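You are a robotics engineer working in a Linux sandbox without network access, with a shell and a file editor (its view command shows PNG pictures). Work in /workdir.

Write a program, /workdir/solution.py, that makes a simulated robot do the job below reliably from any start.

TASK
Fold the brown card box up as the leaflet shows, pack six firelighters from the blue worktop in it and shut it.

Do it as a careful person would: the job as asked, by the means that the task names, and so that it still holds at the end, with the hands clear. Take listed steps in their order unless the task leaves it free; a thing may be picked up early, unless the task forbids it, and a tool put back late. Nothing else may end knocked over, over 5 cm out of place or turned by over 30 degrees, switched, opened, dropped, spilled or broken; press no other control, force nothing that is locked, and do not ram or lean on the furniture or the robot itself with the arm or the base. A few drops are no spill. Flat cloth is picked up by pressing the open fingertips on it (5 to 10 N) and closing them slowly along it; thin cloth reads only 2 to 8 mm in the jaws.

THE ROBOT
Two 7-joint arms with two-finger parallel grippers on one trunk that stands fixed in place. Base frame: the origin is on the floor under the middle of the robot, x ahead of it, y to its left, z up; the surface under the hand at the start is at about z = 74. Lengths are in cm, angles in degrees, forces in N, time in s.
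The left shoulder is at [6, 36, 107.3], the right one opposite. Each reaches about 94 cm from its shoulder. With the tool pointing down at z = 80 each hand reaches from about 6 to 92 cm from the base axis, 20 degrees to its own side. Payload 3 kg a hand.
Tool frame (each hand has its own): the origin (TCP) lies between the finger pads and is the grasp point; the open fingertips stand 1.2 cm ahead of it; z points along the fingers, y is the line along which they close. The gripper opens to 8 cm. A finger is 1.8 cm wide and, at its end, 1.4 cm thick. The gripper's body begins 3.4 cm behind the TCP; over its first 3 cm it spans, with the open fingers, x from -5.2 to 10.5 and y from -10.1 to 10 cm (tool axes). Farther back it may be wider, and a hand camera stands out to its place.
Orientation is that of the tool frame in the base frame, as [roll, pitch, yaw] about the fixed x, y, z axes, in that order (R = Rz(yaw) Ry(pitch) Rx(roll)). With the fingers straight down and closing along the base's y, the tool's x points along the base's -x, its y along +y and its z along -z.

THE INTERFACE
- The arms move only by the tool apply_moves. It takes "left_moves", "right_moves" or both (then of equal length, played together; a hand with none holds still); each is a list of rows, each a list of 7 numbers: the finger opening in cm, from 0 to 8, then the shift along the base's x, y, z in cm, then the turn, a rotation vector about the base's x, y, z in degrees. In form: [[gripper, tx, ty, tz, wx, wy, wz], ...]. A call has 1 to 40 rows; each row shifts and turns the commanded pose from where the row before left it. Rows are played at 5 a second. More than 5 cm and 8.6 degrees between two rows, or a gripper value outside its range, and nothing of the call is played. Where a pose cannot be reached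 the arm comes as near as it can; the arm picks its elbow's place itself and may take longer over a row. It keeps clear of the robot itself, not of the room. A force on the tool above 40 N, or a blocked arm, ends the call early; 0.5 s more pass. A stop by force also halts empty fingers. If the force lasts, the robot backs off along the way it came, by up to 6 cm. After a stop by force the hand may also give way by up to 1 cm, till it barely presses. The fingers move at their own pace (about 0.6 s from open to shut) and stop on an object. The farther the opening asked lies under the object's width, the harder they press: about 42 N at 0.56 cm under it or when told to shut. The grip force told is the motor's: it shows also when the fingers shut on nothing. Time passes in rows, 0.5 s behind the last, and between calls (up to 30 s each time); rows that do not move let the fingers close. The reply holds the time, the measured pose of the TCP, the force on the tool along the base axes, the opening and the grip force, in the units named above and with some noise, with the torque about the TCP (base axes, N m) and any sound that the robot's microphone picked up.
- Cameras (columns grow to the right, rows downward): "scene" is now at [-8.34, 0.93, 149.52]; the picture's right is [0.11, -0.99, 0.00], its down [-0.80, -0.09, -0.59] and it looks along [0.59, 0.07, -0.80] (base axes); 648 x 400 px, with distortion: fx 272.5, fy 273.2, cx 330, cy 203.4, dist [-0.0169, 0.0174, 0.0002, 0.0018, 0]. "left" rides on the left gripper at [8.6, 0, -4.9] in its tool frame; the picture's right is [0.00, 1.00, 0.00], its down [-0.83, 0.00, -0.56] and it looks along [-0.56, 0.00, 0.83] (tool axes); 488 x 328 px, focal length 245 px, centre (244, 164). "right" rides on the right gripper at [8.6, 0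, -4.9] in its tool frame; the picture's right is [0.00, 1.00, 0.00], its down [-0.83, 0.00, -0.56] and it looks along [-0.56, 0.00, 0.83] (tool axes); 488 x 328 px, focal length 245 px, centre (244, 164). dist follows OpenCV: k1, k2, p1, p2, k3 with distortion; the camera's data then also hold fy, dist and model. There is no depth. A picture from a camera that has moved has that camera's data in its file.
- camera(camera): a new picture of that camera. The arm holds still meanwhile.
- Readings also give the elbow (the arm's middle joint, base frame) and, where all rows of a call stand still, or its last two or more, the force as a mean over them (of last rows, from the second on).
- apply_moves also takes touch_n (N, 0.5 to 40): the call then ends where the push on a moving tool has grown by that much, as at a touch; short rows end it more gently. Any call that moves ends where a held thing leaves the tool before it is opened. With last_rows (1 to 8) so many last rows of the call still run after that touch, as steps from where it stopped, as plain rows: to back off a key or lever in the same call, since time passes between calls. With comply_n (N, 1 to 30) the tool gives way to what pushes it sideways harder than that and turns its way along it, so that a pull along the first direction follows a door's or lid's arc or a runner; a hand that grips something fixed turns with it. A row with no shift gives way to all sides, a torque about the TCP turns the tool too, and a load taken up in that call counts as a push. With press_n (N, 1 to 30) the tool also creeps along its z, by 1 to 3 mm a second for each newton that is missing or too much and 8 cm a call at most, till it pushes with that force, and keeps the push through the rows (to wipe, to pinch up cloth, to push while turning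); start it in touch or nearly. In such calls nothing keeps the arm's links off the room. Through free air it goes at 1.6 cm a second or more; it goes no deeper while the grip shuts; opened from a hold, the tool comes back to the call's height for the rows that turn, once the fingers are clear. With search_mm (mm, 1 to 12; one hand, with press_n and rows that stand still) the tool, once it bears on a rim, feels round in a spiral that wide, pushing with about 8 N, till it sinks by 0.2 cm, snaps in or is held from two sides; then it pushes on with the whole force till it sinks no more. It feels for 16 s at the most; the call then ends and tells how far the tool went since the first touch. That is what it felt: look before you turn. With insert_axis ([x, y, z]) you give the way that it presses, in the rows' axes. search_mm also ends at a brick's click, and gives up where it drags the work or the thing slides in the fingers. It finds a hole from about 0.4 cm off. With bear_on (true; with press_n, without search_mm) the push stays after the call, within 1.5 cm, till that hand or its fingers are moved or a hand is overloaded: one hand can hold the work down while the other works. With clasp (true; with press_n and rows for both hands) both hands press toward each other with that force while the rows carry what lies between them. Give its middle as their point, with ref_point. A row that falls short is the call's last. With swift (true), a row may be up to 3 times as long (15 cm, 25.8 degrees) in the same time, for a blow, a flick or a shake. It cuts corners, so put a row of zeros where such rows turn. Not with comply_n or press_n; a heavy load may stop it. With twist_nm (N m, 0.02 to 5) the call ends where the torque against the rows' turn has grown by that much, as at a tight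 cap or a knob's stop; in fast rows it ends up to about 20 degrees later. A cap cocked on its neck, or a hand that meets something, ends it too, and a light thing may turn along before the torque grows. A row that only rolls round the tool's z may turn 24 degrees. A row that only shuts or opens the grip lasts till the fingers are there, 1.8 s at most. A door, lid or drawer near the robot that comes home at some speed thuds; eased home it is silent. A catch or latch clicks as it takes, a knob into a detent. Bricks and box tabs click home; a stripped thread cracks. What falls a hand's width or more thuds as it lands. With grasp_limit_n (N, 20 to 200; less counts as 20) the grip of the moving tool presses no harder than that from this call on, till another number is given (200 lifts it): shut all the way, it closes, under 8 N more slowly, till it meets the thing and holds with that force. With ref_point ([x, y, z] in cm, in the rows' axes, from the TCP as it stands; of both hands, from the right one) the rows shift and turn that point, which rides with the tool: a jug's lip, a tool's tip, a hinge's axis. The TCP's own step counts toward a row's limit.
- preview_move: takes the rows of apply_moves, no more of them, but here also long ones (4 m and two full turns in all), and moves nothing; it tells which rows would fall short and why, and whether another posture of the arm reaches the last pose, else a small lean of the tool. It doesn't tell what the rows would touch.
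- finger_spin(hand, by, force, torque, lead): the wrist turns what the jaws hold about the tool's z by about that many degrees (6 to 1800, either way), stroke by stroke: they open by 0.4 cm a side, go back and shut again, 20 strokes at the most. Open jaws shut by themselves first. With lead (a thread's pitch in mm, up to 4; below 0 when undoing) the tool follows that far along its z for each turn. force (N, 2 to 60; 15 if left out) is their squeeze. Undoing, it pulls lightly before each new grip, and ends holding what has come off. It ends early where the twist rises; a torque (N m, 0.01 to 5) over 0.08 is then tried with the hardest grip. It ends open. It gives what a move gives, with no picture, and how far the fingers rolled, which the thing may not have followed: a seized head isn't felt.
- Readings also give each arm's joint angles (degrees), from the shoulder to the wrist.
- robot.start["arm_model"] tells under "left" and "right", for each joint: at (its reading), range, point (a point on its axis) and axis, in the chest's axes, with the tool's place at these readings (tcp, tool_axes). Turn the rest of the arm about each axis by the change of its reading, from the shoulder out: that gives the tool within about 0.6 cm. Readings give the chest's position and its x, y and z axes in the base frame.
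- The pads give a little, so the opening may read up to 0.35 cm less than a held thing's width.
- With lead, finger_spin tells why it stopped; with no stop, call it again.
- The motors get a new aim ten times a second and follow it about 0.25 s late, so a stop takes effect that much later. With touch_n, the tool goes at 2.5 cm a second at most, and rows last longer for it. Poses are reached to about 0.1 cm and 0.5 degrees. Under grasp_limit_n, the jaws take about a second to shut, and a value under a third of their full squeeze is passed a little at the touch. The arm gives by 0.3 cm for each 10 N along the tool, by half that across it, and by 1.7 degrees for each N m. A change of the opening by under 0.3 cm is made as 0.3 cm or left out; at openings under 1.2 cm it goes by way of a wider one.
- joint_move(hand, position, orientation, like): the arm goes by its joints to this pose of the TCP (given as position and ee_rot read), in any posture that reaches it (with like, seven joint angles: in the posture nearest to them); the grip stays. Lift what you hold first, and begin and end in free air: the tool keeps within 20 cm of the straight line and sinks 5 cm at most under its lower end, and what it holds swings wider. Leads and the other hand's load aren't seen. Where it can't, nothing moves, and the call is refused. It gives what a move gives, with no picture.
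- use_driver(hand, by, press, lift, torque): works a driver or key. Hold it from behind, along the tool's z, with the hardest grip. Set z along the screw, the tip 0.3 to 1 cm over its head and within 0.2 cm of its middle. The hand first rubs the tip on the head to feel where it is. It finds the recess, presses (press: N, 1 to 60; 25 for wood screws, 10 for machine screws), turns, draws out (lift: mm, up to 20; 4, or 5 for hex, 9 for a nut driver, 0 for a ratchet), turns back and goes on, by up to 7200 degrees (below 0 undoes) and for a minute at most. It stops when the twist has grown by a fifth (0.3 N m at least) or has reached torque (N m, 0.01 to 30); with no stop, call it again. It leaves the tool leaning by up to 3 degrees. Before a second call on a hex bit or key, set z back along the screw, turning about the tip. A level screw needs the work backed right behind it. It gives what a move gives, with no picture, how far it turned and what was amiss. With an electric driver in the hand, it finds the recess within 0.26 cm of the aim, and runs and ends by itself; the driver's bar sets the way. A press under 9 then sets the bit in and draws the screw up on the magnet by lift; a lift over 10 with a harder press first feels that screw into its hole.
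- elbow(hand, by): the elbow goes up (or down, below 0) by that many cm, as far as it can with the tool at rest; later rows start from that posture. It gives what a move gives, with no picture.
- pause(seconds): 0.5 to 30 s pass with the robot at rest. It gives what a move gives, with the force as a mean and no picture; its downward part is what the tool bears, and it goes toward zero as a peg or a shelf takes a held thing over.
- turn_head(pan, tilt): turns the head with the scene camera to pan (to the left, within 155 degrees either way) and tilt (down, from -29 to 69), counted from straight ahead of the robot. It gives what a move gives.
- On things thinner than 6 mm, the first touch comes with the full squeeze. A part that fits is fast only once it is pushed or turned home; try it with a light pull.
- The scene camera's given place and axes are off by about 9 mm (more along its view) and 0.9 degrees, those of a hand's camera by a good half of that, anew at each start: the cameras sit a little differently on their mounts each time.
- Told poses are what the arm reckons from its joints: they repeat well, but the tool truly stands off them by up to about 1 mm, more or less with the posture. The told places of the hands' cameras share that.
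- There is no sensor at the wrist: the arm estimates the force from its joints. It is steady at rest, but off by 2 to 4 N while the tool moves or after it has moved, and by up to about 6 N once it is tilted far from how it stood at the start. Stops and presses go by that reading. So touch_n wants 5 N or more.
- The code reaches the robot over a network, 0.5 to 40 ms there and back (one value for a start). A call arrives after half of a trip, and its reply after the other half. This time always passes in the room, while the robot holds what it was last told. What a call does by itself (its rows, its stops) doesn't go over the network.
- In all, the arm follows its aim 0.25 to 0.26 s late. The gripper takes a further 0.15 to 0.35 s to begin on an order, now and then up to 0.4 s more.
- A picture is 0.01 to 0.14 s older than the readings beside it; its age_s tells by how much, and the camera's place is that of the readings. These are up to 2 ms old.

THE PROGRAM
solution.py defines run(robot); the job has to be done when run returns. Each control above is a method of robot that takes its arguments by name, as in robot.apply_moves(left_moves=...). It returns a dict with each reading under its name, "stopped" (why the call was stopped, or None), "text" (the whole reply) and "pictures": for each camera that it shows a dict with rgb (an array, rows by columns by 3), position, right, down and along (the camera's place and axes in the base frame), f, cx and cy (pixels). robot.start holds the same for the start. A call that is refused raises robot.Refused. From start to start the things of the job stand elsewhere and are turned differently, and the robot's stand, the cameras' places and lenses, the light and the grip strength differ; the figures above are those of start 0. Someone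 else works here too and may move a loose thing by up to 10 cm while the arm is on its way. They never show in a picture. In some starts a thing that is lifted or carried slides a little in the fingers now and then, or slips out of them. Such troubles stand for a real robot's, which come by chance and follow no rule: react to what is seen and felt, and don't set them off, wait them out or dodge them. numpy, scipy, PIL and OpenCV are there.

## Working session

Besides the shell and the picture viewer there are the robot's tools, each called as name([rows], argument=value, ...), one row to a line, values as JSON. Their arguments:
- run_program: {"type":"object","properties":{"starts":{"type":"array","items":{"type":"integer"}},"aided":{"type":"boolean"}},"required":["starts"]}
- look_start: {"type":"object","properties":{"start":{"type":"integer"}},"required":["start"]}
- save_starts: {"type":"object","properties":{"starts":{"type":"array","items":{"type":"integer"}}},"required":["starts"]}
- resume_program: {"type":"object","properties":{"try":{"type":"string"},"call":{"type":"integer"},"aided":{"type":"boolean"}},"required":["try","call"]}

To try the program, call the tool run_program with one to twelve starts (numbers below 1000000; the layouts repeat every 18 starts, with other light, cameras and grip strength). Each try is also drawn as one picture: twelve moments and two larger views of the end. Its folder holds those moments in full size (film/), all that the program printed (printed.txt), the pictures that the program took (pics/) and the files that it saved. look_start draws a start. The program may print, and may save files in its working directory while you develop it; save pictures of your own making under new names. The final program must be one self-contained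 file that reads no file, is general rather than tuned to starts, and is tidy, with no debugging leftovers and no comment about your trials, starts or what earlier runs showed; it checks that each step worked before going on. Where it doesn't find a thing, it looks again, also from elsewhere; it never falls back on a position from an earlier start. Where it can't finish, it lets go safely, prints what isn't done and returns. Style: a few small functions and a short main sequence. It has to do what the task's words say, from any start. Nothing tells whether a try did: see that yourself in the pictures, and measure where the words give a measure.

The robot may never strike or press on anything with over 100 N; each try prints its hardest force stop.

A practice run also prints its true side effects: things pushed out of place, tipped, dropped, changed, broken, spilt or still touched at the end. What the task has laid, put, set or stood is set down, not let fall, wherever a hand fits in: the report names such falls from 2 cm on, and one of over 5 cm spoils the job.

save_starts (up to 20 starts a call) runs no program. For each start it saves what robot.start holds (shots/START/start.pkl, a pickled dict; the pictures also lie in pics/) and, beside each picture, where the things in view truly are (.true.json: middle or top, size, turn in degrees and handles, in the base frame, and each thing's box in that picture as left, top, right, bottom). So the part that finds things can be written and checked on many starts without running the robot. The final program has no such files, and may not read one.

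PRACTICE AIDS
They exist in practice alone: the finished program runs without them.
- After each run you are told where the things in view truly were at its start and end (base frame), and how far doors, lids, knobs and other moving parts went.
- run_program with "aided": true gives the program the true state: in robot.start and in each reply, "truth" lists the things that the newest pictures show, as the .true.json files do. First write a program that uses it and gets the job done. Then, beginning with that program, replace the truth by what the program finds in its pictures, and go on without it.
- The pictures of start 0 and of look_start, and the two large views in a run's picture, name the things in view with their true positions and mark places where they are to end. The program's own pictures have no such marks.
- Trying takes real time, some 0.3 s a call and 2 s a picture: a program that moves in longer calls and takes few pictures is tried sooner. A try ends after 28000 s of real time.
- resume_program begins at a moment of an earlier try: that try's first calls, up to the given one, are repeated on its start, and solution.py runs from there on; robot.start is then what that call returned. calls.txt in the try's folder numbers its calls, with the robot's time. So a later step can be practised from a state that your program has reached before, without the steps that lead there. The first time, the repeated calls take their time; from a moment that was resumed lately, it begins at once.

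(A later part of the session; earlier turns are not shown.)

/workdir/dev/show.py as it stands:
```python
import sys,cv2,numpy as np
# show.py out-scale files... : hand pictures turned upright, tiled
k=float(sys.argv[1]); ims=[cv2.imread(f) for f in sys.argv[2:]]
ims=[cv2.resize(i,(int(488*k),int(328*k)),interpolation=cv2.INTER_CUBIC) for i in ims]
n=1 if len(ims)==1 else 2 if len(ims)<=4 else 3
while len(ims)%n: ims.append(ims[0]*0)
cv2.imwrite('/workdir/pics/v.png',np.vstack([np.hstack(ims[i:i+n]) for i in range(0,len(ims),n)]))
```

```bash
cd /workdir; cat dev/a_base.py; cat dev/b_truth.py
```

```text
import numpy as np, cv2
from scipy.spatial.transform import Rotation as Rot
np.set_printoptions(precision=2,suppress=True,linewidth=200)
LOG=open('log.txt','w')
def log(*a): print(*a,file=LOG,flush=True)
def rx(a): return Rot.from_euler('x',a,degrees=True)
def ry(a): return Rot.from_euler('y',a,degrees=True)
def rz(a): return Rot.from_euler('z',a,degrees=True)
def sin(a): return np.sin(np.radians(a))
def cos(a): return np.cos(np.radians(a))
def wrap(a,n=360): return (a+n/2)%n-n/2
DOWN=ry(180)
HANDS=('left','right'); SIGN={'left':1,'right':-1}; OTHER={'left':'right','right':'left'}
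TIP=1.22; FINGER=1.4; CARD=0.3; TABLE=74.0
class Bot:
    def __init__(s,robot):
        s.robot=robot; s.g={}; s.cmd={}; s.n=0; s.A={}; s.mute=[]; s.take(robot.start)
        for h in HANDS:
            s.cmd[h]=s.pose(h); s.g[h]=float(np.clip(round(s.r[h+'_grip_width'],1),0,8))
    def take(s,r):
        extra=[l for l in r.get('text','').split('\n') if l and not l.startswith(('time_s','left_','right_','chest','head pan','left joints allow','right joints allow','stops so far'))]
        if extra and s.n and extra!=['taken']: log('  TEXT',s.n+1,' | '.join(extra)[:330])
        s.r=r; s.truth=r.get('truth',[]); s.A.update({t['name'][15:]:t['now'] for t in s.truth if 'now' in t})
        s.live={t['name'][15:]:t['now'] for t in s.truth if 'now' in t}
    def pose(s,h):
        return np.array(s.r[h+'_position'],float), Rot.from_euler('xyz',s.r[h+'_ee_rot'],degrees=True)
    def force(s,h): return np.array(s.r[h+'_wrist_force'])
    def width(s,h): return s.r[h+'_grip_width']
    def squeeze(s,h): return s.r[h+'_finger_force']
    def rows(s,h,way,step,turn):
        p,R=s.cmd[h]; g=s.g[h]; out=[]
        for q,Q,*gg in way:
            q=np.array(q,float); d=q-p; w=(Q*R.inv()).as_rotvec(degrees=True)
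            n=int(max(np.linalg.norm(d)/step,np.linalg.norm(w)/turn)-1e-6)+1
            g=gg[0] if gg else g
            out+=[[g,*(d/n),*(w/n)]]*n
            p,R=q,Q
        return out,(p,R),g
    def move(s,step=4.5,turn=8,opt={},**ways):
        rows={}
        for h,w in ways.items(): rows[h],s.cmd[h],s.g[h]=s.rows(h,w,step,turn)
        n=max(map(len,rows.values()))
        for h in rows: rows[h]+=[[s.g[h],0,0,0,0,0,0]]*(n-len(rows[h]))
        for i in range(0,n,40):
            s.take(s.robot.apply_moves(**{h+'_moves':[[float(x) for x in r] for r in rows[h][i:i+40]] for h in rows},**opt)); s.n+=1
            if s.r['stopped']:
                for h in rows: s.cmd[h]=s.pose(h)
                pass
                return s.r['stopped']
        for h in rows:
            e=s.pose(h)[0]-s.cmd[h][0]; a=(s.pose(h)[1]*s.cmd[h][1].inv()).magnitude()*57.3
            if np.linalg.norm(e)>1.6 or a>3: log('OFF',s.n,h,e,round(a,1))
    def go(s,step=4.5,turn=8,opt={},**ways):
        for h in ways: s.cmd[h]=s.pose(h)
        return s.move(step=step,turn=turn,opt=opt,**ways)
    def grip(s,h,g,n=2,**opt):
        return s.move(opt=opt,**{h:[(*s.cmd[h],float(np.clip(g,0,8)))]*n})
    def shift(s,h,d,step=1,**opt):
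        return s.move(step=step,opt=opt,**{h:[(s.cmd[h][0]+d,s.cmd[h][1])]})
    def jump(s,h,p,R,like):
        s.take(s.robot.joint_move(hand=h,position=[float(x) for x in p],orientation=R.as_euler('xyz',degrees=True).tolist(),like=like)); s.n+=1
        s.cmd[h]=s.pose(h)
    def cam(s,c):
        r=s.robot.camera(camera=c); s.n+=1; s.take({**s.r,**r}); return r['pictures'][c]
class Frame:
    def __init__(s,o,R): s.o=np.array(o,float); s.R=R
    def __call__(s,*p): return s.o+s.R.apply(p)
    def sub(s,p,R=Rot.identity()): return Frame(s(*p),s.R*R)
    def local(s,p): return s.R.inv().apply(np.array(p)-s.o)
def put(point,R,off=(0,0,0),g=None):
    p=np.array(point,float)-R.apply(off)
    return (p,R) if g is None else (p,R,float(np.clip(g,0,8)))
def box(b):
    t=[t for t in b.truth if t['name']=='brown card box'][0]
    c=np.array([*t['centre'][:2],TABLE]); a=t['yaw']+90
    REF={'left side':(0,9.15),'right side':(0,-9.15),'front wall':(-7.16,0),'back wall':(7.17,0),'lid':(11.05,0)}
    d=[wrap(np.degrees(np.arctan2(*(np.array(t['pivot'])-c)[1::-1])-np.arctan2(*REF[t['name'][15:]][::-1]))-a) for t in b.truth if t['name'][15:] in REF]
    a+=float(np.clip(np.mean(d),-.5,.5)) if d else 0
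    F=Frame(c,rz(a)); F.yaw=a; return F
def lighters(b): return [np.array(t['centre']) for t in b.truth if t['name']=='firelighter']
def st(b,h,k=None):
    F=b.force(h) if k is None else k.R.inv().apply(b.force(h))
    t=[t for t in b.truth if t['name']=='brown card box']
    return '#%d g%.2f f%.0f F%s %s %s'%(b.n,b.width(h),b.squeeze(h),F.round(0),[*t[0]['centre'],t[0]['yaw']+90] if t else '',' '.join('%s:%d'%(k.replace('left ','L').replace('right ','R').replace('front ear','fe').replace('back ear','be').replace('lid wing','w').replace(' wall',''),round(v)) for k,v in sorted(b.live.items()) if abs(v)>1.5 and not any(q in k for q in b.mute)))
def table_edge(b):
    P=b.robot.start['pictures'].get('scene') or b.cam('scene')
    im=P['rgb'].astype('f4'); xs=np.arange(19,60,0.1); out=[]; ys=np.arange(-24,25,4)
    for y in ys:
        pts=np.c_[xs,np.full_like(xs,y),np.full_like(xs,74)]-P['position']
        R=np.array([P['right'],P['down'],P['along']])
        uv=cv2.projectPoints(pts@R.T,np.zeros(3),np.zeros(3),np.array([[P['f'],0,P['cx']],[0,P['fy'],P['cy']],[0,0,1]]),np.array(P['dist'],float))[0][:,0].astype('f4')
        c=cv2.remap(im,uv[:,:1],uv[:,1:],1)[:,0]
        blue=(c[:,2]-c[:,0])/(c.sum(1)+30)
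        out.append(xs[np.argmax((blue>0.8*np.percentile(blue,97))&(c.sum(1)>200))])
    log('edge',np.array(out)); return float(np.median(out))
```

```bash
cd /workdir; cat dev/c_ops.py; cat dev/e21.py; cat dev/mk.sh; ls runs | tail -5; cat runs/037_start1/calls.txt | tail -40; cat runs/037_start1/log.txt | tail -40
```

```text
CREASE={'left side':((0,9.15),90,3.92),'right side':((0,-9.15),-90,3.92),'left lid wing':((20,8.7),90,2.9),'right lid wing':((20,-8.7),-90,2.9),
        'lid flap':((24.39,0),0,3.0),'inner wall':((-11.71,0),180,3.6)}
MID=6
def hand(d): return rz(d-180)*DOWN
def home(h): return hand(90*SIGN[h])
def rest(b,*hs):
    b.go(**{h:[(np.r_[b.pose(h)[0][:2],max(88,b.pose(h)[0][2])],b.pose(h)[1]),([54,30*SIGN[h],100],home(h))] for h in hs})
    for h in hs:
        q=b.r[h+'_joint angles']
        if abs(q[0]-q[2])>25: b.jump(h,[54,30*SIGN[h],100],home(h),[5,0,5,130,0,50,-80]); log(' jump',q,b.r[h+'_joint angles'])
def carry(b,h,src,dst,R,R2,z2=0):
    b.go(**{h:[([*src,83],R,7.5)]}); b.go(step=2,**{h:[([*src,75.6],R,7.5)]})
    b.grip(h,0,grasp_limit_n=20)
    b.go(**{h:[([*src,79+z2*5],R),([*dst,79+z2*5],R2)]}); b.go(step=1,**{h:[([*dst,75.65+z2],R2)]})
    b.grip(h,5.3); b.go(**{h:[([*dst,84],R2)]})
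def park(b):
    fl=[f[:2] for f in lighters(b)]
    for h in HANDS:
        sg=SIGN[h]
        for i,f in enumerate(sorted([f for f in fl if f[1]*sg>0],key=lambda f:-abs(f[1]))):
            carry(b,h,f,[b.edge+14+9*i,sg*44],DOWN,DOWN)
        rest(b,h)
def stroke(b,B,way,press=0.4):
    c,a=B(MID,0,0)[:2],B.yaw
    path=[(c,a)]
    for c1,a1 in way:
        a1=a+wrap(a1-a); n=int(abs(a1-a)/8)+1
        path+=[(c+(c1-c)*t,a+(a1-a)*t) for t in np.arange(1,n+1)/n]; c,a=np.array(c1),a1
    lid='left' if sin((B.yaw+a)/2)>0 else 'right'
    def W(c,a,z,h):
        u=19 if h==lid else -2
        return (np.r_[c,TABLE+CARD+TIP+z]+rz(a).apply([u-MID,0,0]),hand(a if h==lid else a+180),0)
    b.go(**{h:[W(*path[0],9,h)] for h in HANDS})
    b.go(step=3,**{h:[W(*path[0],1,h)] for h in HANDS})
    b.go(step=0.35,**{h:[W(*path[0],-press,h)] for h in HANDS}); log(' drag',b.force('left'),b.force('right'))
    for i in range(1,len(path)):
        n=int(np.linalg.norm(path[i][0]-path[i-1][0])/1.0+abs(path[i][1]-path[i-1][1])/4)+1
        seg=[(path[i-1][0]+(path[i][0]-path[i-1][0])*t,path[i-1][1]+(path[i][1]-path[i-1][1])*t) for t in np.arange(1,n+1)/n]
        pts=seg if i==1 else pts+seg
    b.move(**{h:[W(c,a,-press,h) for c,a in pts] for h in HANDS}); log(' drag',b.force('left'),b.force('right'))
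    b.move(step=1.5,**{h:[W(c,a,0.6,h),W(c,a,9,h)] for h in HANDS})
    rest(b,*HANDS); b.cam('scene'); B=box(b); log(' want',c,round(a),'got',B(MID,0,0)[:2],round(B.yaw,1))
def twist(h,p,az):
    "camera azimuth seen from the shoulder, mirrored; good from -5 to 280"
    return (SIGN[h]*(az-np.degrees(np.arctan2(p[1]-36*SIGN[h],p[0]-6)))+42)%360-42
def hover(b,**goals):
    "goals: hand -> (p,R,g); up, round by way of the home azimuth, over"
    ways={}
    for h,(p,R,g) in goals.items():
        q,Q=b.pose(h); az=lambda p,R:twist(h,p,np.degrees(np.arctan2(*R.apply([1,0,0])[1::-1])))
        top=np.r_[q[:2],max(q[2],min(p[2],86))]; ways[h]=[(top,Q)]
        if abs(az(p,R)-az(q,Q))>120:
            m=(top+p)/2; ways[h].append((m,hand(SIGN[h]*(az(p,R)+az(q,Q))/2+np.degrees(np.arctan2(m[1]-36*SIGN[h],m[0]-6))),g))
        ways[h].append((p,R,g))
    b.go(**ways)
def steer(b,B,way,handle):
    (u,v),across=handle
    c,a=B(MID,0,0)[:2],B.yaw; path=[(c,a)]
    for c1,a1 in way:
        n=int(abs(a1-a)/8)+1
        path+=[(c+(c1-c)*t,a+(a1-a)*t) for t in np.arange(1,n+1)/n]; c,a=np.array(c1),a1
    at=lambda c,a,z:np.r_[c,TABLE+z]+rz(a).apply([u-MID,v,0])
    def cost(h,f):
        m=np.array([twist(h,at(c,a,0),a+across+f) for c,a in path])
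        return np.abs(m-125).max()+1e3*(np.abs(np.diff(m)).max()>90)
    h,f=min([(h,f) for h in HANDS for f in (90,-90)],key=lambda k:cost(*k)); log(' steer',h,f,round(cost(h,f)))
    W=lambda c,a,z,g:(at(c,a,z),hand(a+across+f),g)
    hover(b,**{h:W(*path[0],10,5)}); b.go(step=2,**{h:[W(*path[0],3,5)]})
    b.grip(h,0,grasp_limit_n=30); log('  held',st(b,h))
    b.move(step=2.5,turn=6,**{h:[W(c,a,3.15,0) for c,a in path]+[W(c,a,3,0)]}); log('  moved',st(b,h))
    b.grip(h,5); b.go(**{h:[W(c,a,10,5)]})
    rest(b,h); b.cam('scene'); B=box(b); log(' want',c,round(a),'got',B(MID,0,0)[:2],round(B.yaw,1))
def place(b,c,yaw):
    hub=np.array([b.edge+24,0])
    for i in range(4):
        B=box(b); da=wrap(yaw-B.yaw); c0=B(MID,0,0)[:2]
        if abs(da)<3 and abs(c0[0]-c[0])<0.5 and abs(c0[1]-c[1])<3: return
        if abs(da)>120: way=[(hub,B.yaw),(hub,B.yaw+(wrap(-B.yaw) if abs(yaw)>45 and abs(wrap(B.yaw))<120 else da/2))]
        elif abs(da)>15: way=[(hub,B.yaw),(hub,B.yaw+da),(c,B.yaw+da)]
        else: way=[(c,B.yaw+da)]
        if b.handle: steer(b,B,way,b.handle)
        else: stroke(b,B,way)
def hold(b,h,B,u,v,az,press=0.5):
    H=lambda z:put(B(u,v,CARD+z),hand(az),[0,0,TIP],0)
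    hover(b,**{h:H(9)}); b.go(**{h:[H(1)]}); b.go(step=.3,**{h:[H(-press)]})
def ear(b,h,B,end,side,th0,th1,lean=2,r=3.3):
    up=np.array([0,side*sin(lean),cos(lean)]); inward=np.array([0,-side*cos(lean),sin(lean)])
    def P(th,g,s=3.0):
        d=np.array([end*cos(th),0,0])+sin(th)*inward
        return B(*(np.array([end*6.83,side*9.15,0.15])+r*d+s*up)),B.R*Rot.from_matrix(np.c_[d,np.cross(-up,d),-up]),g
    hover(b,**{h:P(th0,4,10)}); b.go(step=2,**{h:[P(th0,4)]})
    b.grip(h,0,grasp_limit_n=25); log('  grip',st(b,h,B))
    b.move(turn=6,**{h:[P(t,0) for t in np.linspace(th0,th1,12)]}); log('  ear',st(b,h,B))
    b.take(b.robot.pause(seconds=6))
    b.move(turn=6,**{h:[P(t,0) for t in np.linspace(th1,th1*0.6,6)]}); b.grip(h,2.5); b.go(**{h:[P(th1*0.6,2.5,10)]}); log('  off',st(b,h,B))
def crease_over(b,h,k,th0,th1,r,touch=None):
    P=lambda th,dy=0,dz=0:k.pose(r*cos(th)+0.15*sin(th)+dy,0.15+r*sin(th)-0.15*cos(th)+dz,0,[0,-1.4,TIP],0)
    z0=min(r,k.L*sin(th0)-0.6)
    S=lambda dz:k.pose(k.L*cos(th0)+1.2,z0+dz,0,[0,-1.4,TIP],0)
    hover(b,**{h:S(7)}); b.go(step=2,**{h:[S(0)]})
    b.move(step=0.5,**{h:[P(t) for t in np.linspace(max(th0,75),th1-20*bool(touch),8)]}); log('  push',st(b,h,k))
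    if touch:
        for t in np.arange(th1-10,th1+20,4):
            b.move(**{h:[P(t)]}); F=np.linalg.norm(b.force(h)); log('   ',t,st(b,h,k),b.force(OTHER[h]))
            if F>touch: break
    b.take(b.robot.pause(seconds=7)); log('  held',st(b,h,k))
    b.move(step=0.7,**{h:[P(t) for t in np.linspace(th1-25,0.6*th1-10,6)]+[P(0.6*th1-10,0.5,6)]}); log('  off',st(b,h,k))
def sides_over(b):
    place(b,np.array([b.edge+22,6]),90); B=box(b)
    hold(b,'left',B,18,0,90,0.6)
    for name in ('left side','right side'):
        k=Crease(box(b),name,'right'); k.o=k.o+B.R.apply([2,0,0])
        crease_over(b,'right',k,66,160,3.2,touch=17)
    rest(b,*HANDS); b.cam('scene')
def ears(b):
    for end,h in ((-1,'right'),(1,'left')):
        for side in (1,-1):
            B=box(b); o=OTHER[h]
            if end>0 or side>0: hold(b,o,B,20 if end<0 else -14,-5*side*(end>0),90*SIGN[o])
            ear(b,h,B,end,side,0,142)
        rest(b,*HANDS); b.cam('scene'); log(st(b,h))
def present(b,name,over):
    (u,v),out,L=CREASE[name]; yaw=wrap(180-out)
    place(b,np.array([b.edge-over+L,0])-rz(yaw).apply([u-MID,v,0])[:2],yaw)
class Crease(Frame):
    "y outward, z up, origin on the table under the hinge"
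    def __init__(s,B,name,h):
        (u,v),out,s.L=CREASE[name]
        Frame.__init__(s,B(u,v,0),B.R*rz(out-90))
        s.flip=rz(180) if (s.R*DOWN).apply([1,0,0])@[-0.3,SIGN[h],0]<0 else rz(0)
    def pose(s,y,z,phi,off,g):
        p,R,g=put(s(0,y,z),s.R*rx(phi)*DOWN,off,g)
        return p,R*s.flip,g
    def grasp(s,th,r,g,dz=0): return s.pose(r*cos(th),0.15+dz+r*sin(th),th-90,[0,0,0],g)
def scoop(b,h,k,lean=19,lap=1.5):
    L=k.L; w=lap/np.tan(np.radians(lean)); D=w/cos(lean)-L; w+=1.0
    P=lambda z:k.pose(-D-0.5+(z-0.2)*np.tan(np.radians(lean)),z,-lean,[0,-w/2,TIP],w)
    hover(b,**{h:k.pose(1,10,-lean,[0,-w/2,TIP],w)}); b.go(step=2,**{h:[P(5),P(2.5)]}); b.go(step=0.5,**{h:[P(0.2)]}); log(' down',st(b,h,k))
    b.grip(h,0,6,grasp_limit_n=20); log(' shut',st(b,h,k))
    s=L-lap+TIP
    p0=b.cmd[h][0]; p1,R,g=k.grasp(90-lean,s,0,0.4); q=p1.copy(); p1[:2]=p0[:2]
    b.move(step=0.15,**{h:[(p1,R,0)]}); log('  rise',st(b,h,k))
    k.o=k.o+p1-q
    b.grip(h,0,3,grasp_limit_n=200); log(' clamp',st(b,h,k))
    return s
def curl(b,h,k,th1):
    s=scoop(b,h,k)
    b.move(turn=3,**{h:[k.grasp(t,s,0,0.4) for t in np.linspace(71,th1,8)[1:]]}); log('  ',th1,st(b,h,k))
    b.take(b.robot.pause(seconds=6))
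    b.move(turn=4,**{h:[k.grasp(t,s,0,dz) for t,dz in zip(np.linspace(th1,76,4)[1:],(.3,.2,.1))]})
    b.grip(h,3); b.go(**{h:[k.grasp(76,10,3)]}); log(' done',st(b,h,k))
def front_up(b,h='right'):
    present(b,'inner wall',2.8); B=box(b); o=OTHER[h]; sg=SIGN[o]
    k=Crease(B,'inner wall',h); k.o=k.o+B.R.apply([0,-7.4*sg,0])
    s=scoop(b,h,k)
    lean=1; R=B.R*rx(-lean*sg)*hand(0)
    S=lambda r,g:(B(2.5,sg*(9.15+r*sin(lean)),0.15+r*cos(lean)),R,g)
    hover(b,**{o:S(10,4.5)}); b.go(step=2,**{o:[S(3,4.5)]}); b.grip(o,0,grasp_limit_n=200); b.shift(o,[0,0,-0.2]); log(' side',st(b,o,B))
    def G(a,th,s,g):
        p,R,g=k.grasp(th,s,g,0.4*(1-a/180)); return p+k.R.apply([0,-4.5*(1-cos(a)),4.5*sin(a)]),R,g
    for a in (21.5,43,55):
        b.move(step=0.4,turn=3,**{h:[G(t,71+t*49/86,s,0) for t in np.linspace(a-21.5,a,4)[1:]]}); log('  ',a,st(b,h,B),b.force(o))
    b.take(b.robot.pause(seconds=6))
    b.move(step=0.5,turn=3,**{h:[G(t,71+t*49/86,s,0) for t in (45,38,32)]})
    b.grip(h,3); b.go(**{h:[G(32,88,9,3)]}); b.grip(o,4.5); b.go(**{o:[S(10,4.5)]}); log(' done',st(b,h,B))
    rest(b,*HANDS); b.cam('scene')
def raise_flap(b,name,goal,h='right'):
    log(name); present(b,name,2.8)
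    k=Crease(box(b),name,h); b.go(**{h:[k.pose(0,14,0,[0,0,0],5)]}); b.cam(h)
    curl(b,h,Crease(box(b),name,h),goal)
    rest(b,h); b.cam('scene')

def chain(a,b_,c,r):
    "point r along the inner wall, on its outer face, in (u,z)"
    d=lambda t:np.array([-cos(t),sin(t)])
    return np.array([-7.16,0.15])+3.9*d(a)+0.65*d(a+b_)+r*d(a+b_+c)+0.15*d(a+b_+c-90)
def roll(b,h='right'):
    B=box(b); o=OTHER[h]; a0=np.array([b.A[n] for n in ('front wall','wall top','inner wall')]); log('roll from',a0)
    hold(b,o,B,20,0,B.yaw+90*SIGN[o],0.6)
    R=hand(B.yaw+90*SIGN[h]); w=2.8; r=3.1
    P=lambda u,z,g=w:(B(u,0,z+TIP),R,g)
    lead=lambda q:P(q[0]-FINGER-w/2,q[1])
    trail=lambda q:P(q[0]-w/2,q[1])
    q=chain(*a0,r)-[1.5,0]
    hover(b,**{h:lead(q+[0,7])}); b.go(step=2,**{h:[lead(q)]})
    b.move(step=0.5,**{h:[lead(chain(*s,r)) for s in np.linspace(a0,[89,12,35],6)]}); log('  up',st(b,h,B))
    for s in ([91,25,40],[91,35,45],[91,42,48]):
        b.move(step=0.5,**{h:[lead(chain(*s,r))]}); log('  ',s,st(b,h,B))
    for s in ([91,50,58],[91,55,68],[90,60,78],[90,62,88]):
        b.move(step=0.3,**{h:[trail(chain(*s,r-FINGER+0.1))]}); log('  ',s,st(b,h,B))
    b.go(**{o:[(b.pose(o)[0]+[0,0,8],b.pose(o)[1])]}); log('  free',st(b,h,B))
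    b.grip(h,0,3,grasp_limit_n=20); log('  shut',st(b,h,B))
    b.grip(h,0,3,grasp_limit_n=200); log('  hard',st(b,h,B))
    b.grip(h,2); log('  open',st(b,h,B)); b.shift(h,[0,0,8],step=3); log('  up',st(b,h,B))
def peek(b,h='right',u=-4):
    B=box(b); hover(b,**{h:(B(u,0,22)+[-2,0,0],ry(25)*DOWN,8)}); b.cam(h); rest(b,h); log({k:round(v) for k,v in b.live.items()})
def run(robot):
    b=Bot(robot); b.edge=22.6; b.cam('scene'); b.handle=((0,-9.15),90)
    sides_over(b); ears(b); b.mute=['back ear']
    front_up(b); peek(b)
    roll(b)
    rest(b,*HANDS); peek(b); b.cam('scene')
#!/bin/sh
cd /workdir/dev; cat a_base.py b_truth.py c_ops.py "$@" > ../solution.py; python3 -m py_compile ../solution.py
033_start1
034_start1
035_start1
036_start1
037_start1
268 1016.4 s apply_moves
269 1018.1 s apply_moves
270 1019.8 s apply_moves
271 1021.3 s apply_moves
272 1027.8 s pause
273 1029.7 s apply_moves
274 1031.2 s apply_moves
275 1032.7 s apply_moves
276 1035.1 s apply_moves
277 1036.0 s apply_moves
278 1039.2 s apply_moves
279 1040.3 s joint_move
280 1044.2 s joint_move
281 1044.2 s camera
282 1047.5 s apply_moves
283 1047.5 s camera
284 1051.4 s apply_moves
285 1054.5 s apply_moves
286 1056.1 s apply_moves
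287 1057.8 s apply_moves
288 1061.5 s apply_moves
289 1063.5 s apply_moves
290 1068.7 s apply_moves
291 1069.8 s apply_moves
292 1070.7 s apply_moves
293 1071.6 s apply_moves
294 1072.7 s apply_moves
295 1073.6 s apply_moves
296 1074.5 s apply_moves
297 1075.4 s apply_moves
298 1076.5 s apply_moves
299 1078.4 s apply_moves
300 1079.5 s apply_moves
301 1081.0 s apply_moves
302 1082.1 s apply_moves
303 1084.9 s apply_moves
304 1088.2 s apply_moves
305 1088.2 s camera
306 1091.3 s apply_moves
307 1091.3 s camera
  off #39 g2.48 f0 F[-0. -0.  0.] [44.8, -0.2, 74.2, 90.0] Rfe:83 Rside:88
#41 g2.48 f0 F[0. 1. 0.] [44.7, -0.2, 74.2, 90.0] Rbe:-13 Rfe:83
  grip #47 g0.29 f23 F[ 1. -1.  0.] [44.8, -0.1, 74.2, 90.0] Lside:88 Rfe:83
  ear #48 g0.29 f24 F[ 2. -2. -0.] [44.8, 0.0, 74.2, 90.0] Lbe:140 Lfe:83 Lside:87 Rfe:83
  off #51 g2.48 f0 F[ 1. -0.  1.] [44.8, -0.1, 74.2, 90.0] Lbe:82 Lfe:83 Lside:88 Rfe:83
  grip #57 g0.29 f23 F[ 1. -1.  0.] [44.7, -0.1, 74.2, 91.0] Lfe:83 Rside:88
  ear #58 g0.31 f24 F[9. 0. 2.] [44.8, 0.0, 74.2, 91.0] Lfe:83 Rbe:138 Rfe:83 Rside:87
  off #61 g2.48 f0 F[-0. -1. -0.] [44.8, 0.0, 74.2, 91.0] Lfe:83 Rbe:81 Rfe:83 Rside:87
#63 g2.48 f0 F[ 1.  0. -1.] [44.7, -0.1, 74.2, 91.0] Rbe:81 Rfe:83
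 steer left -90 72
  held #66 g0.27 f38 F[0. 2. 1.] [44.6, -0.1, 74.2, 91.0] Lfe:83 Rfe:83 Rside:90
  moved #67 g0.27 f38 F[ 1.  1. -0.] [35.0, 0.0, 74.2, 0.0] Lfe:83 Rfe:83 Rside:90
 want [41.11  0.  ] 0 got [41.  0.] 0.0
 down #74 g5.36 f0 F[-1.  2.  6.] [35.0, 0.0, 74.2, 0.0] Lfe:83 Lside:87 Rfe:83 Rside:88
 shut #75 g3.13 f18 F[-0.  3. 14.] [35.8, -0.2, 74.3, -2.0] front:-3 inner:10 Lfe:82 Lside:87 Rfe:83 Rside:88 wall top:2
  rise #76 g0.49 f15 F[-0. -1.  3.] [35.1, 0.1, 74.1, 0.0] front:7 inner:39 Lfe:82 Lside:87 Rfe:83 Rside:88 wall top:14
 clamp #77 g0.24 f38 F[-0. -1.  3.] [34.8, 0.1, 74.2, 0.0] front:6 inner:50 Lfe:82 Lside:87 Rfe:83 Rside:88 wall top:14
 side #81 g0.27 f38 F[1. 3. 4.] [34.7, 0.1, 74.2, 0.0] front:6 inner:53 Lfe:82 Lside:89 Rfe:83 wall top:11
   21.5 #82 g0.24 f38 F[-1. -3. -3.] [34.7, 0.0, 74.3, 0.0] front:19 inner:52 Lfe:82 Lside:90 Rfe:83 wall top:11 [1.2 3.1 6.9]
   43 #83 g0.24 f38 F[-2. -3. -1.] [34.8, 0.0, 74.4, 0.0] front:39 inner:47 Lfe:86 Lside:90 Rfe:83 Rside:88 wall top:10 [2.1 2.9 4.8]
   55 #84 g0.24 f38 F[-3. -4.  1.] [34.8, 0.0, 74.4, 0.0] front:50 inner:44 Lfe:87 Lside:90 Rfe:84 Rside:87 wall top:9 [2.5 3.2 5.2]
 done #89 g3.03 f0 F[-1. -1.  2.] [34.8, -0.1, 74.2, 1.0] front:26 inner:28 Lfe:83 Lside:88 Rfe:83
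 jump [-13.1, -5.8, 20.0, 136.1, 2.9, 49.7, -84.7] [3.6, -5.5, 3.5, 136.3, 0.6, 49.4, -83.2]
 jump [-87.9, 38.1, 100.2, 133.6, -43.1, 62.3, -51.5] [4.5, -5.4, 2.6, 136.2, 0.2, 49.4, -82.8]
{'left lid wing': 0, 'right lid wing': 0, 'right back ear': 81, 'left back ear': 82, 'right side': 86, 'left side': 88, 'lid': 0, 'lid flap': 0}
roll from [26.2  1.3 28.5]
  up #102 g2.74 f0 F[-2.  0.  3.] [35.0, -0.1, 74.1, 0.0] front:86 inner:43 Lfe:89 Rfe:89 wall top:8
   [91, 25, 40] #103 g2.75 f0 F[-2. -1.  6.] [35.0, -0.1, 74.1, 0.0] front:91 inner:53 Lfe:90 Rfe:90 wall top:11
   [91, 35, 45] #104 g2.75 f0 F[ 0. -0.  7.] [35.0, -0.1, 74.1, 0.0] front:91 inner:66 Lfe:90 Rfe:90 wall top:13
   [91, 42, 48] #105 g2.72 f0 F[-3. -0.  8.] [35.0, -0.1, 74.1, 0.0] front:91 inner:75 Lfe:90 Rfe:90 wall top:15
   [91, 50, 58] #106 g2.74 f0 F[-2.  2.  9.] [35.0, -0.1, 74.1, 0.0] front:91 inner:92 Lfe:90 Rfe:90 wall top:15
   [91, 55, 68] #107 g2.75 f0 F[-1. -1.  9.] [35.0, -0.1, 74.1, 0.0] front:91 inner:107 Lfe:90 Rfe:90 wall top:13
   [90, 60, 78] #108 g2.77 f1 F[ 0. -0.  8.] [35.0, -0.1, 74.1, 0.0] front:87 inner:119 Lfe:89 Rfe:89 wall top:12
   [90, 62, 88] #109 g2.84 f4 F[6. 0. 9.] [35.0, -0.1, 74.2, 0.0] front:88 inner:123 Lfe:89 Rfe:89 wall top:11
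  free #110 g2.77 f0 F[ 2. -1.  7.] [34.4, -0.1, 74.1, 1.0] front:88 inner:125 Lfe:89 Rfe:89 Rside:86 wall top:9
  shut #111 g1.58 f17 F[ 0. -1.  5.] [34.3, -0.2, 74.1, 0.0] front:91 inner:134 Lfe:90 Rfe:90 Rside:86 wall top:12
  hard #112 g1.34 f38 F[-2. -1.  7.] [34.4, -0.2, 74.1, 0.0] front:91 inner:133 Lfe:90 Rfe:90 Rside:87 wall top:19
  open #113 g1.90 f4 F[-1. -1.  6.] [34.2, -0.2, 74.2, 0.0] front:89 inner:130 Lfe:89 Rfe:89 Rside:87 wall top:12
  up #114 g1.92 f4 F[0. 0. 0.] [33.4, -0.2, 80.3, 0.0] front:86 inner:123 Lfe:89 Rfe:89 Rside:87 wall top:12
{'inner wall': 75, 'right side': 87, 'right back ear': 81, 'wall top': 7, 'right front ear': 84, 'left back ear': 82, 'front wall': 50, 'left side': 87}
```

```bash
cd /workdir; ls runs/037_start1 runs/037_start1/pics runs/037_start1/film; ls start0 start0/pics; cat shots/1/pics/000_scene.true.json | head -c 5000
```

```text
runs/037_start1:
calls.txt
film
film.png
log.txt
pics
printed.txt
solution.py

runs/037_start1/film:
00_800s.png
01_800s.png
02_800s.png
03_846s.png
04_854s.png
05_905s.png
06_967s.png
07_975s.png
08_995s.png
09_1044s.png
10_1091s.png
11_1091s.png

runs/037_start1/pics:
231_scene.json
231_scene.png
232_scene.json
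232_scene.png
256_scene.json
256_scene.png
278_scene.json
278_scene.png
303_scene.json
303_scene.png
311_scene.json
311_scene.png
334_scene.json
334_scene.png
336_right.json
336_right.png
358_right.json
358_right.png
360_scene.json
360_scene.png
start0:
pics

start0/pics:
000_left.json
000_left.png
000_right.json
000_right.png
000_scene.json
000_scene.png
{"time_s": 0.0, "things": [{"name": "brown card box", "centre": [46.3, -0.4, 74.1], "size": [18.3, 14.3, 0.3], "yaw": -125.0, "tilt": 0, "foot_top_z": [74.0, 74.3], "box": [289, 177, 370, 240]}, {"name": "firelighter", "centre": [37.2, 35.0, 75.3], "size": [4.6, 4.5, 2.6], "yaw": -6.0, "tilt": 0, "foot_top_z": [74.0, 76.6], "box": [186, 226, 206, 245]}, {"name": "brown card box inside", "top": [46.5, -0.5, 74.3], "size": [15.6, 10.6], "yaw": -125.0}, {"name": "firelighter", "centre": [37.4, 24.2, 75.3], "size": [4.6, 4.5, 2.6], "yaw": -78.0, "tilt": 0, "foot_top_z": [74.0, 76.6], "box": [228, 224, 247, 243]}, {"name": "firelighter", "centre": [58.5, -30.3, 75.3], "size": [4.6, 4.5, 2.6], "yaw": 84.0, "tilt": 0, "foot_top_z": [74.0, 76.6], "box": [418, 160, 435, 176]}, {"name": "firelighter", "centre": [50.2, -28.5, 75.3], "size": [4.6, 4.5, 2.6], "yaw": 168.0, "tilt": 0, "foot_top_z": [74.0, 76.6], "box": [417, 181, 435, 198]}, {"name": "firelighter", "centre": [32.3, -26.0, 75.3], "size": [4.6, 4.5, 2.6], "yaw": 84.0, "tilt": 0, "foot_top_z": [74.0, 76.6], "box": [420, 235, 441, 255]}, {"name": "firelighter", "centre": [45.2, 28.1, 75.3], "size": [4.6, 4.5, 2.6], "yaw": 3.0, "tilt": 0, "foot_top_z": [74.0, 76.6], "box": [218, 201, 237, 219]}, {"name": "brown card box right lid wing", "centre": [55.3, -19.0, 74.1], "handles": [[55.5, -20.1, 74.1]], "moves": "turns", "axis": [-0.82, 0.57, 0.0], "pivot": [55.9, -17.6, 74.1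], "now": 0.0, "shut_open": [90.0, 0.0], "box": [376, 166, 402, 193]}, {"name": "brown card box right back ear", "centre": [47.4, -14.6, 74.1], "handles": [[49.0, -15.2, 74.1]], "moves": "turns", "axis": [-0.57, -0.82, 0.0], "pivot": [45.6, -13.5, 74.1], "now": 0.0, "shut_open": [90.0, 0.0], "box": [371, 193, 385, 209]}, {"name": "brown card box left front ear", "centre": [45.0, 14.0, 74.1], "handles": [[43.1, 14.4, 74.1]], "moves": "turns", "axis": [0.57, 0.82, 0.0], "pivot": [47.1, 12.7, 74.1], "now": 0.0, "shut_open": [90.0, 0.0], "box": [271, 203, 288, 220]}, {"name": "brown card box left side", "centre": [52.7, 8.8, 74.1], "moves": "turns", "axis": [0.82, -0.57, 0.0], "pivot": [51.5, 7.1, 74.1], "now": 0.0, "shut_open": [90.0, 0.0], "box": [278, 172, 316, 208]}, {"name": "brown card box lid", "centre": [60.9, -10.5, 74.1], "moves": "turns", "axis": [-0.57, -0.82, 0.0], "pivot": [55.4, -6.7, 74.1], "now": 0.0, "shut_open": [90.0, 0.0], "box": [326, 144, 395, 193]}, {"name": "brown card box lid flap", "centre": [67.6, -15.1, 74.1], "handles": [[68.2, -15.6, 74.1]], "moves": "turns", "axis": [-0.57, -0.82, 0.0], "pivot": [66.3, -14.3, 74.1], "now": 0.0, "shut_open": [90.0, 0.0], "box": [349, 140, 395, 164]}, {"name": "brown card box left back ear", "centre": [60.1, 3.6, 74.1], "handles": [[60.9, 2.0, 74.1]], "moves": "turns", "axis": [-0.57, -0.82, 0.0], "pivot": [58.3, 4.9, 74.1], "now": 0.0, "shut_open": [90.0, 0.0], "box": [307, 164, 324, 177]}, {"name": "brown card box back wall", "centre": [53.8, -5.6, 74.1], "moves": "turns", "axis": [-0.57, -0.82, 0.0], "pivot": [52.2, -4.5, 74.1], "now": -0.0, "shut_open": [90.0, 0.0], "box": [317, 169, 376, 203]}]}
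```

View /workdir/start0/pics/000_scene.png

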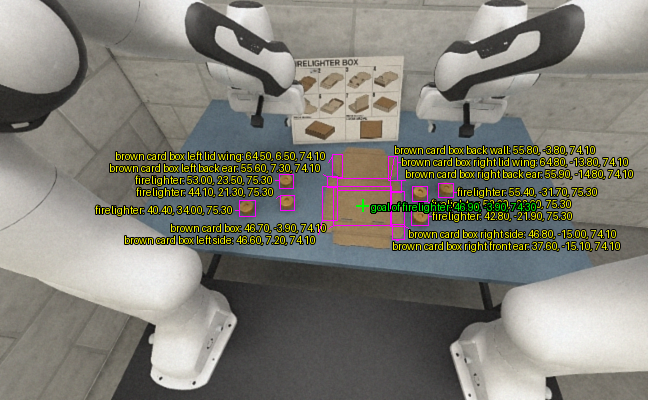

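```bash
cd /workdir; python3 dev/show.py 2 runs/037_start1/pics/336_right.png runs/037_start1/pics/358_right.png; grep -n camera runs/037_start1/calls.txt | tail
```

```text
181:181 800.4 s camera
182:182 800.4 s camera
205:205 853.8 s camera
226:226 912.9 s camera
250:250 975.2 s camera
258:258 994.6 s camera
281:281 1044.2 s camera
283:283 1047.5 s camera
305:305 1088.2 s camera
307:307 1091.3 s camera
```

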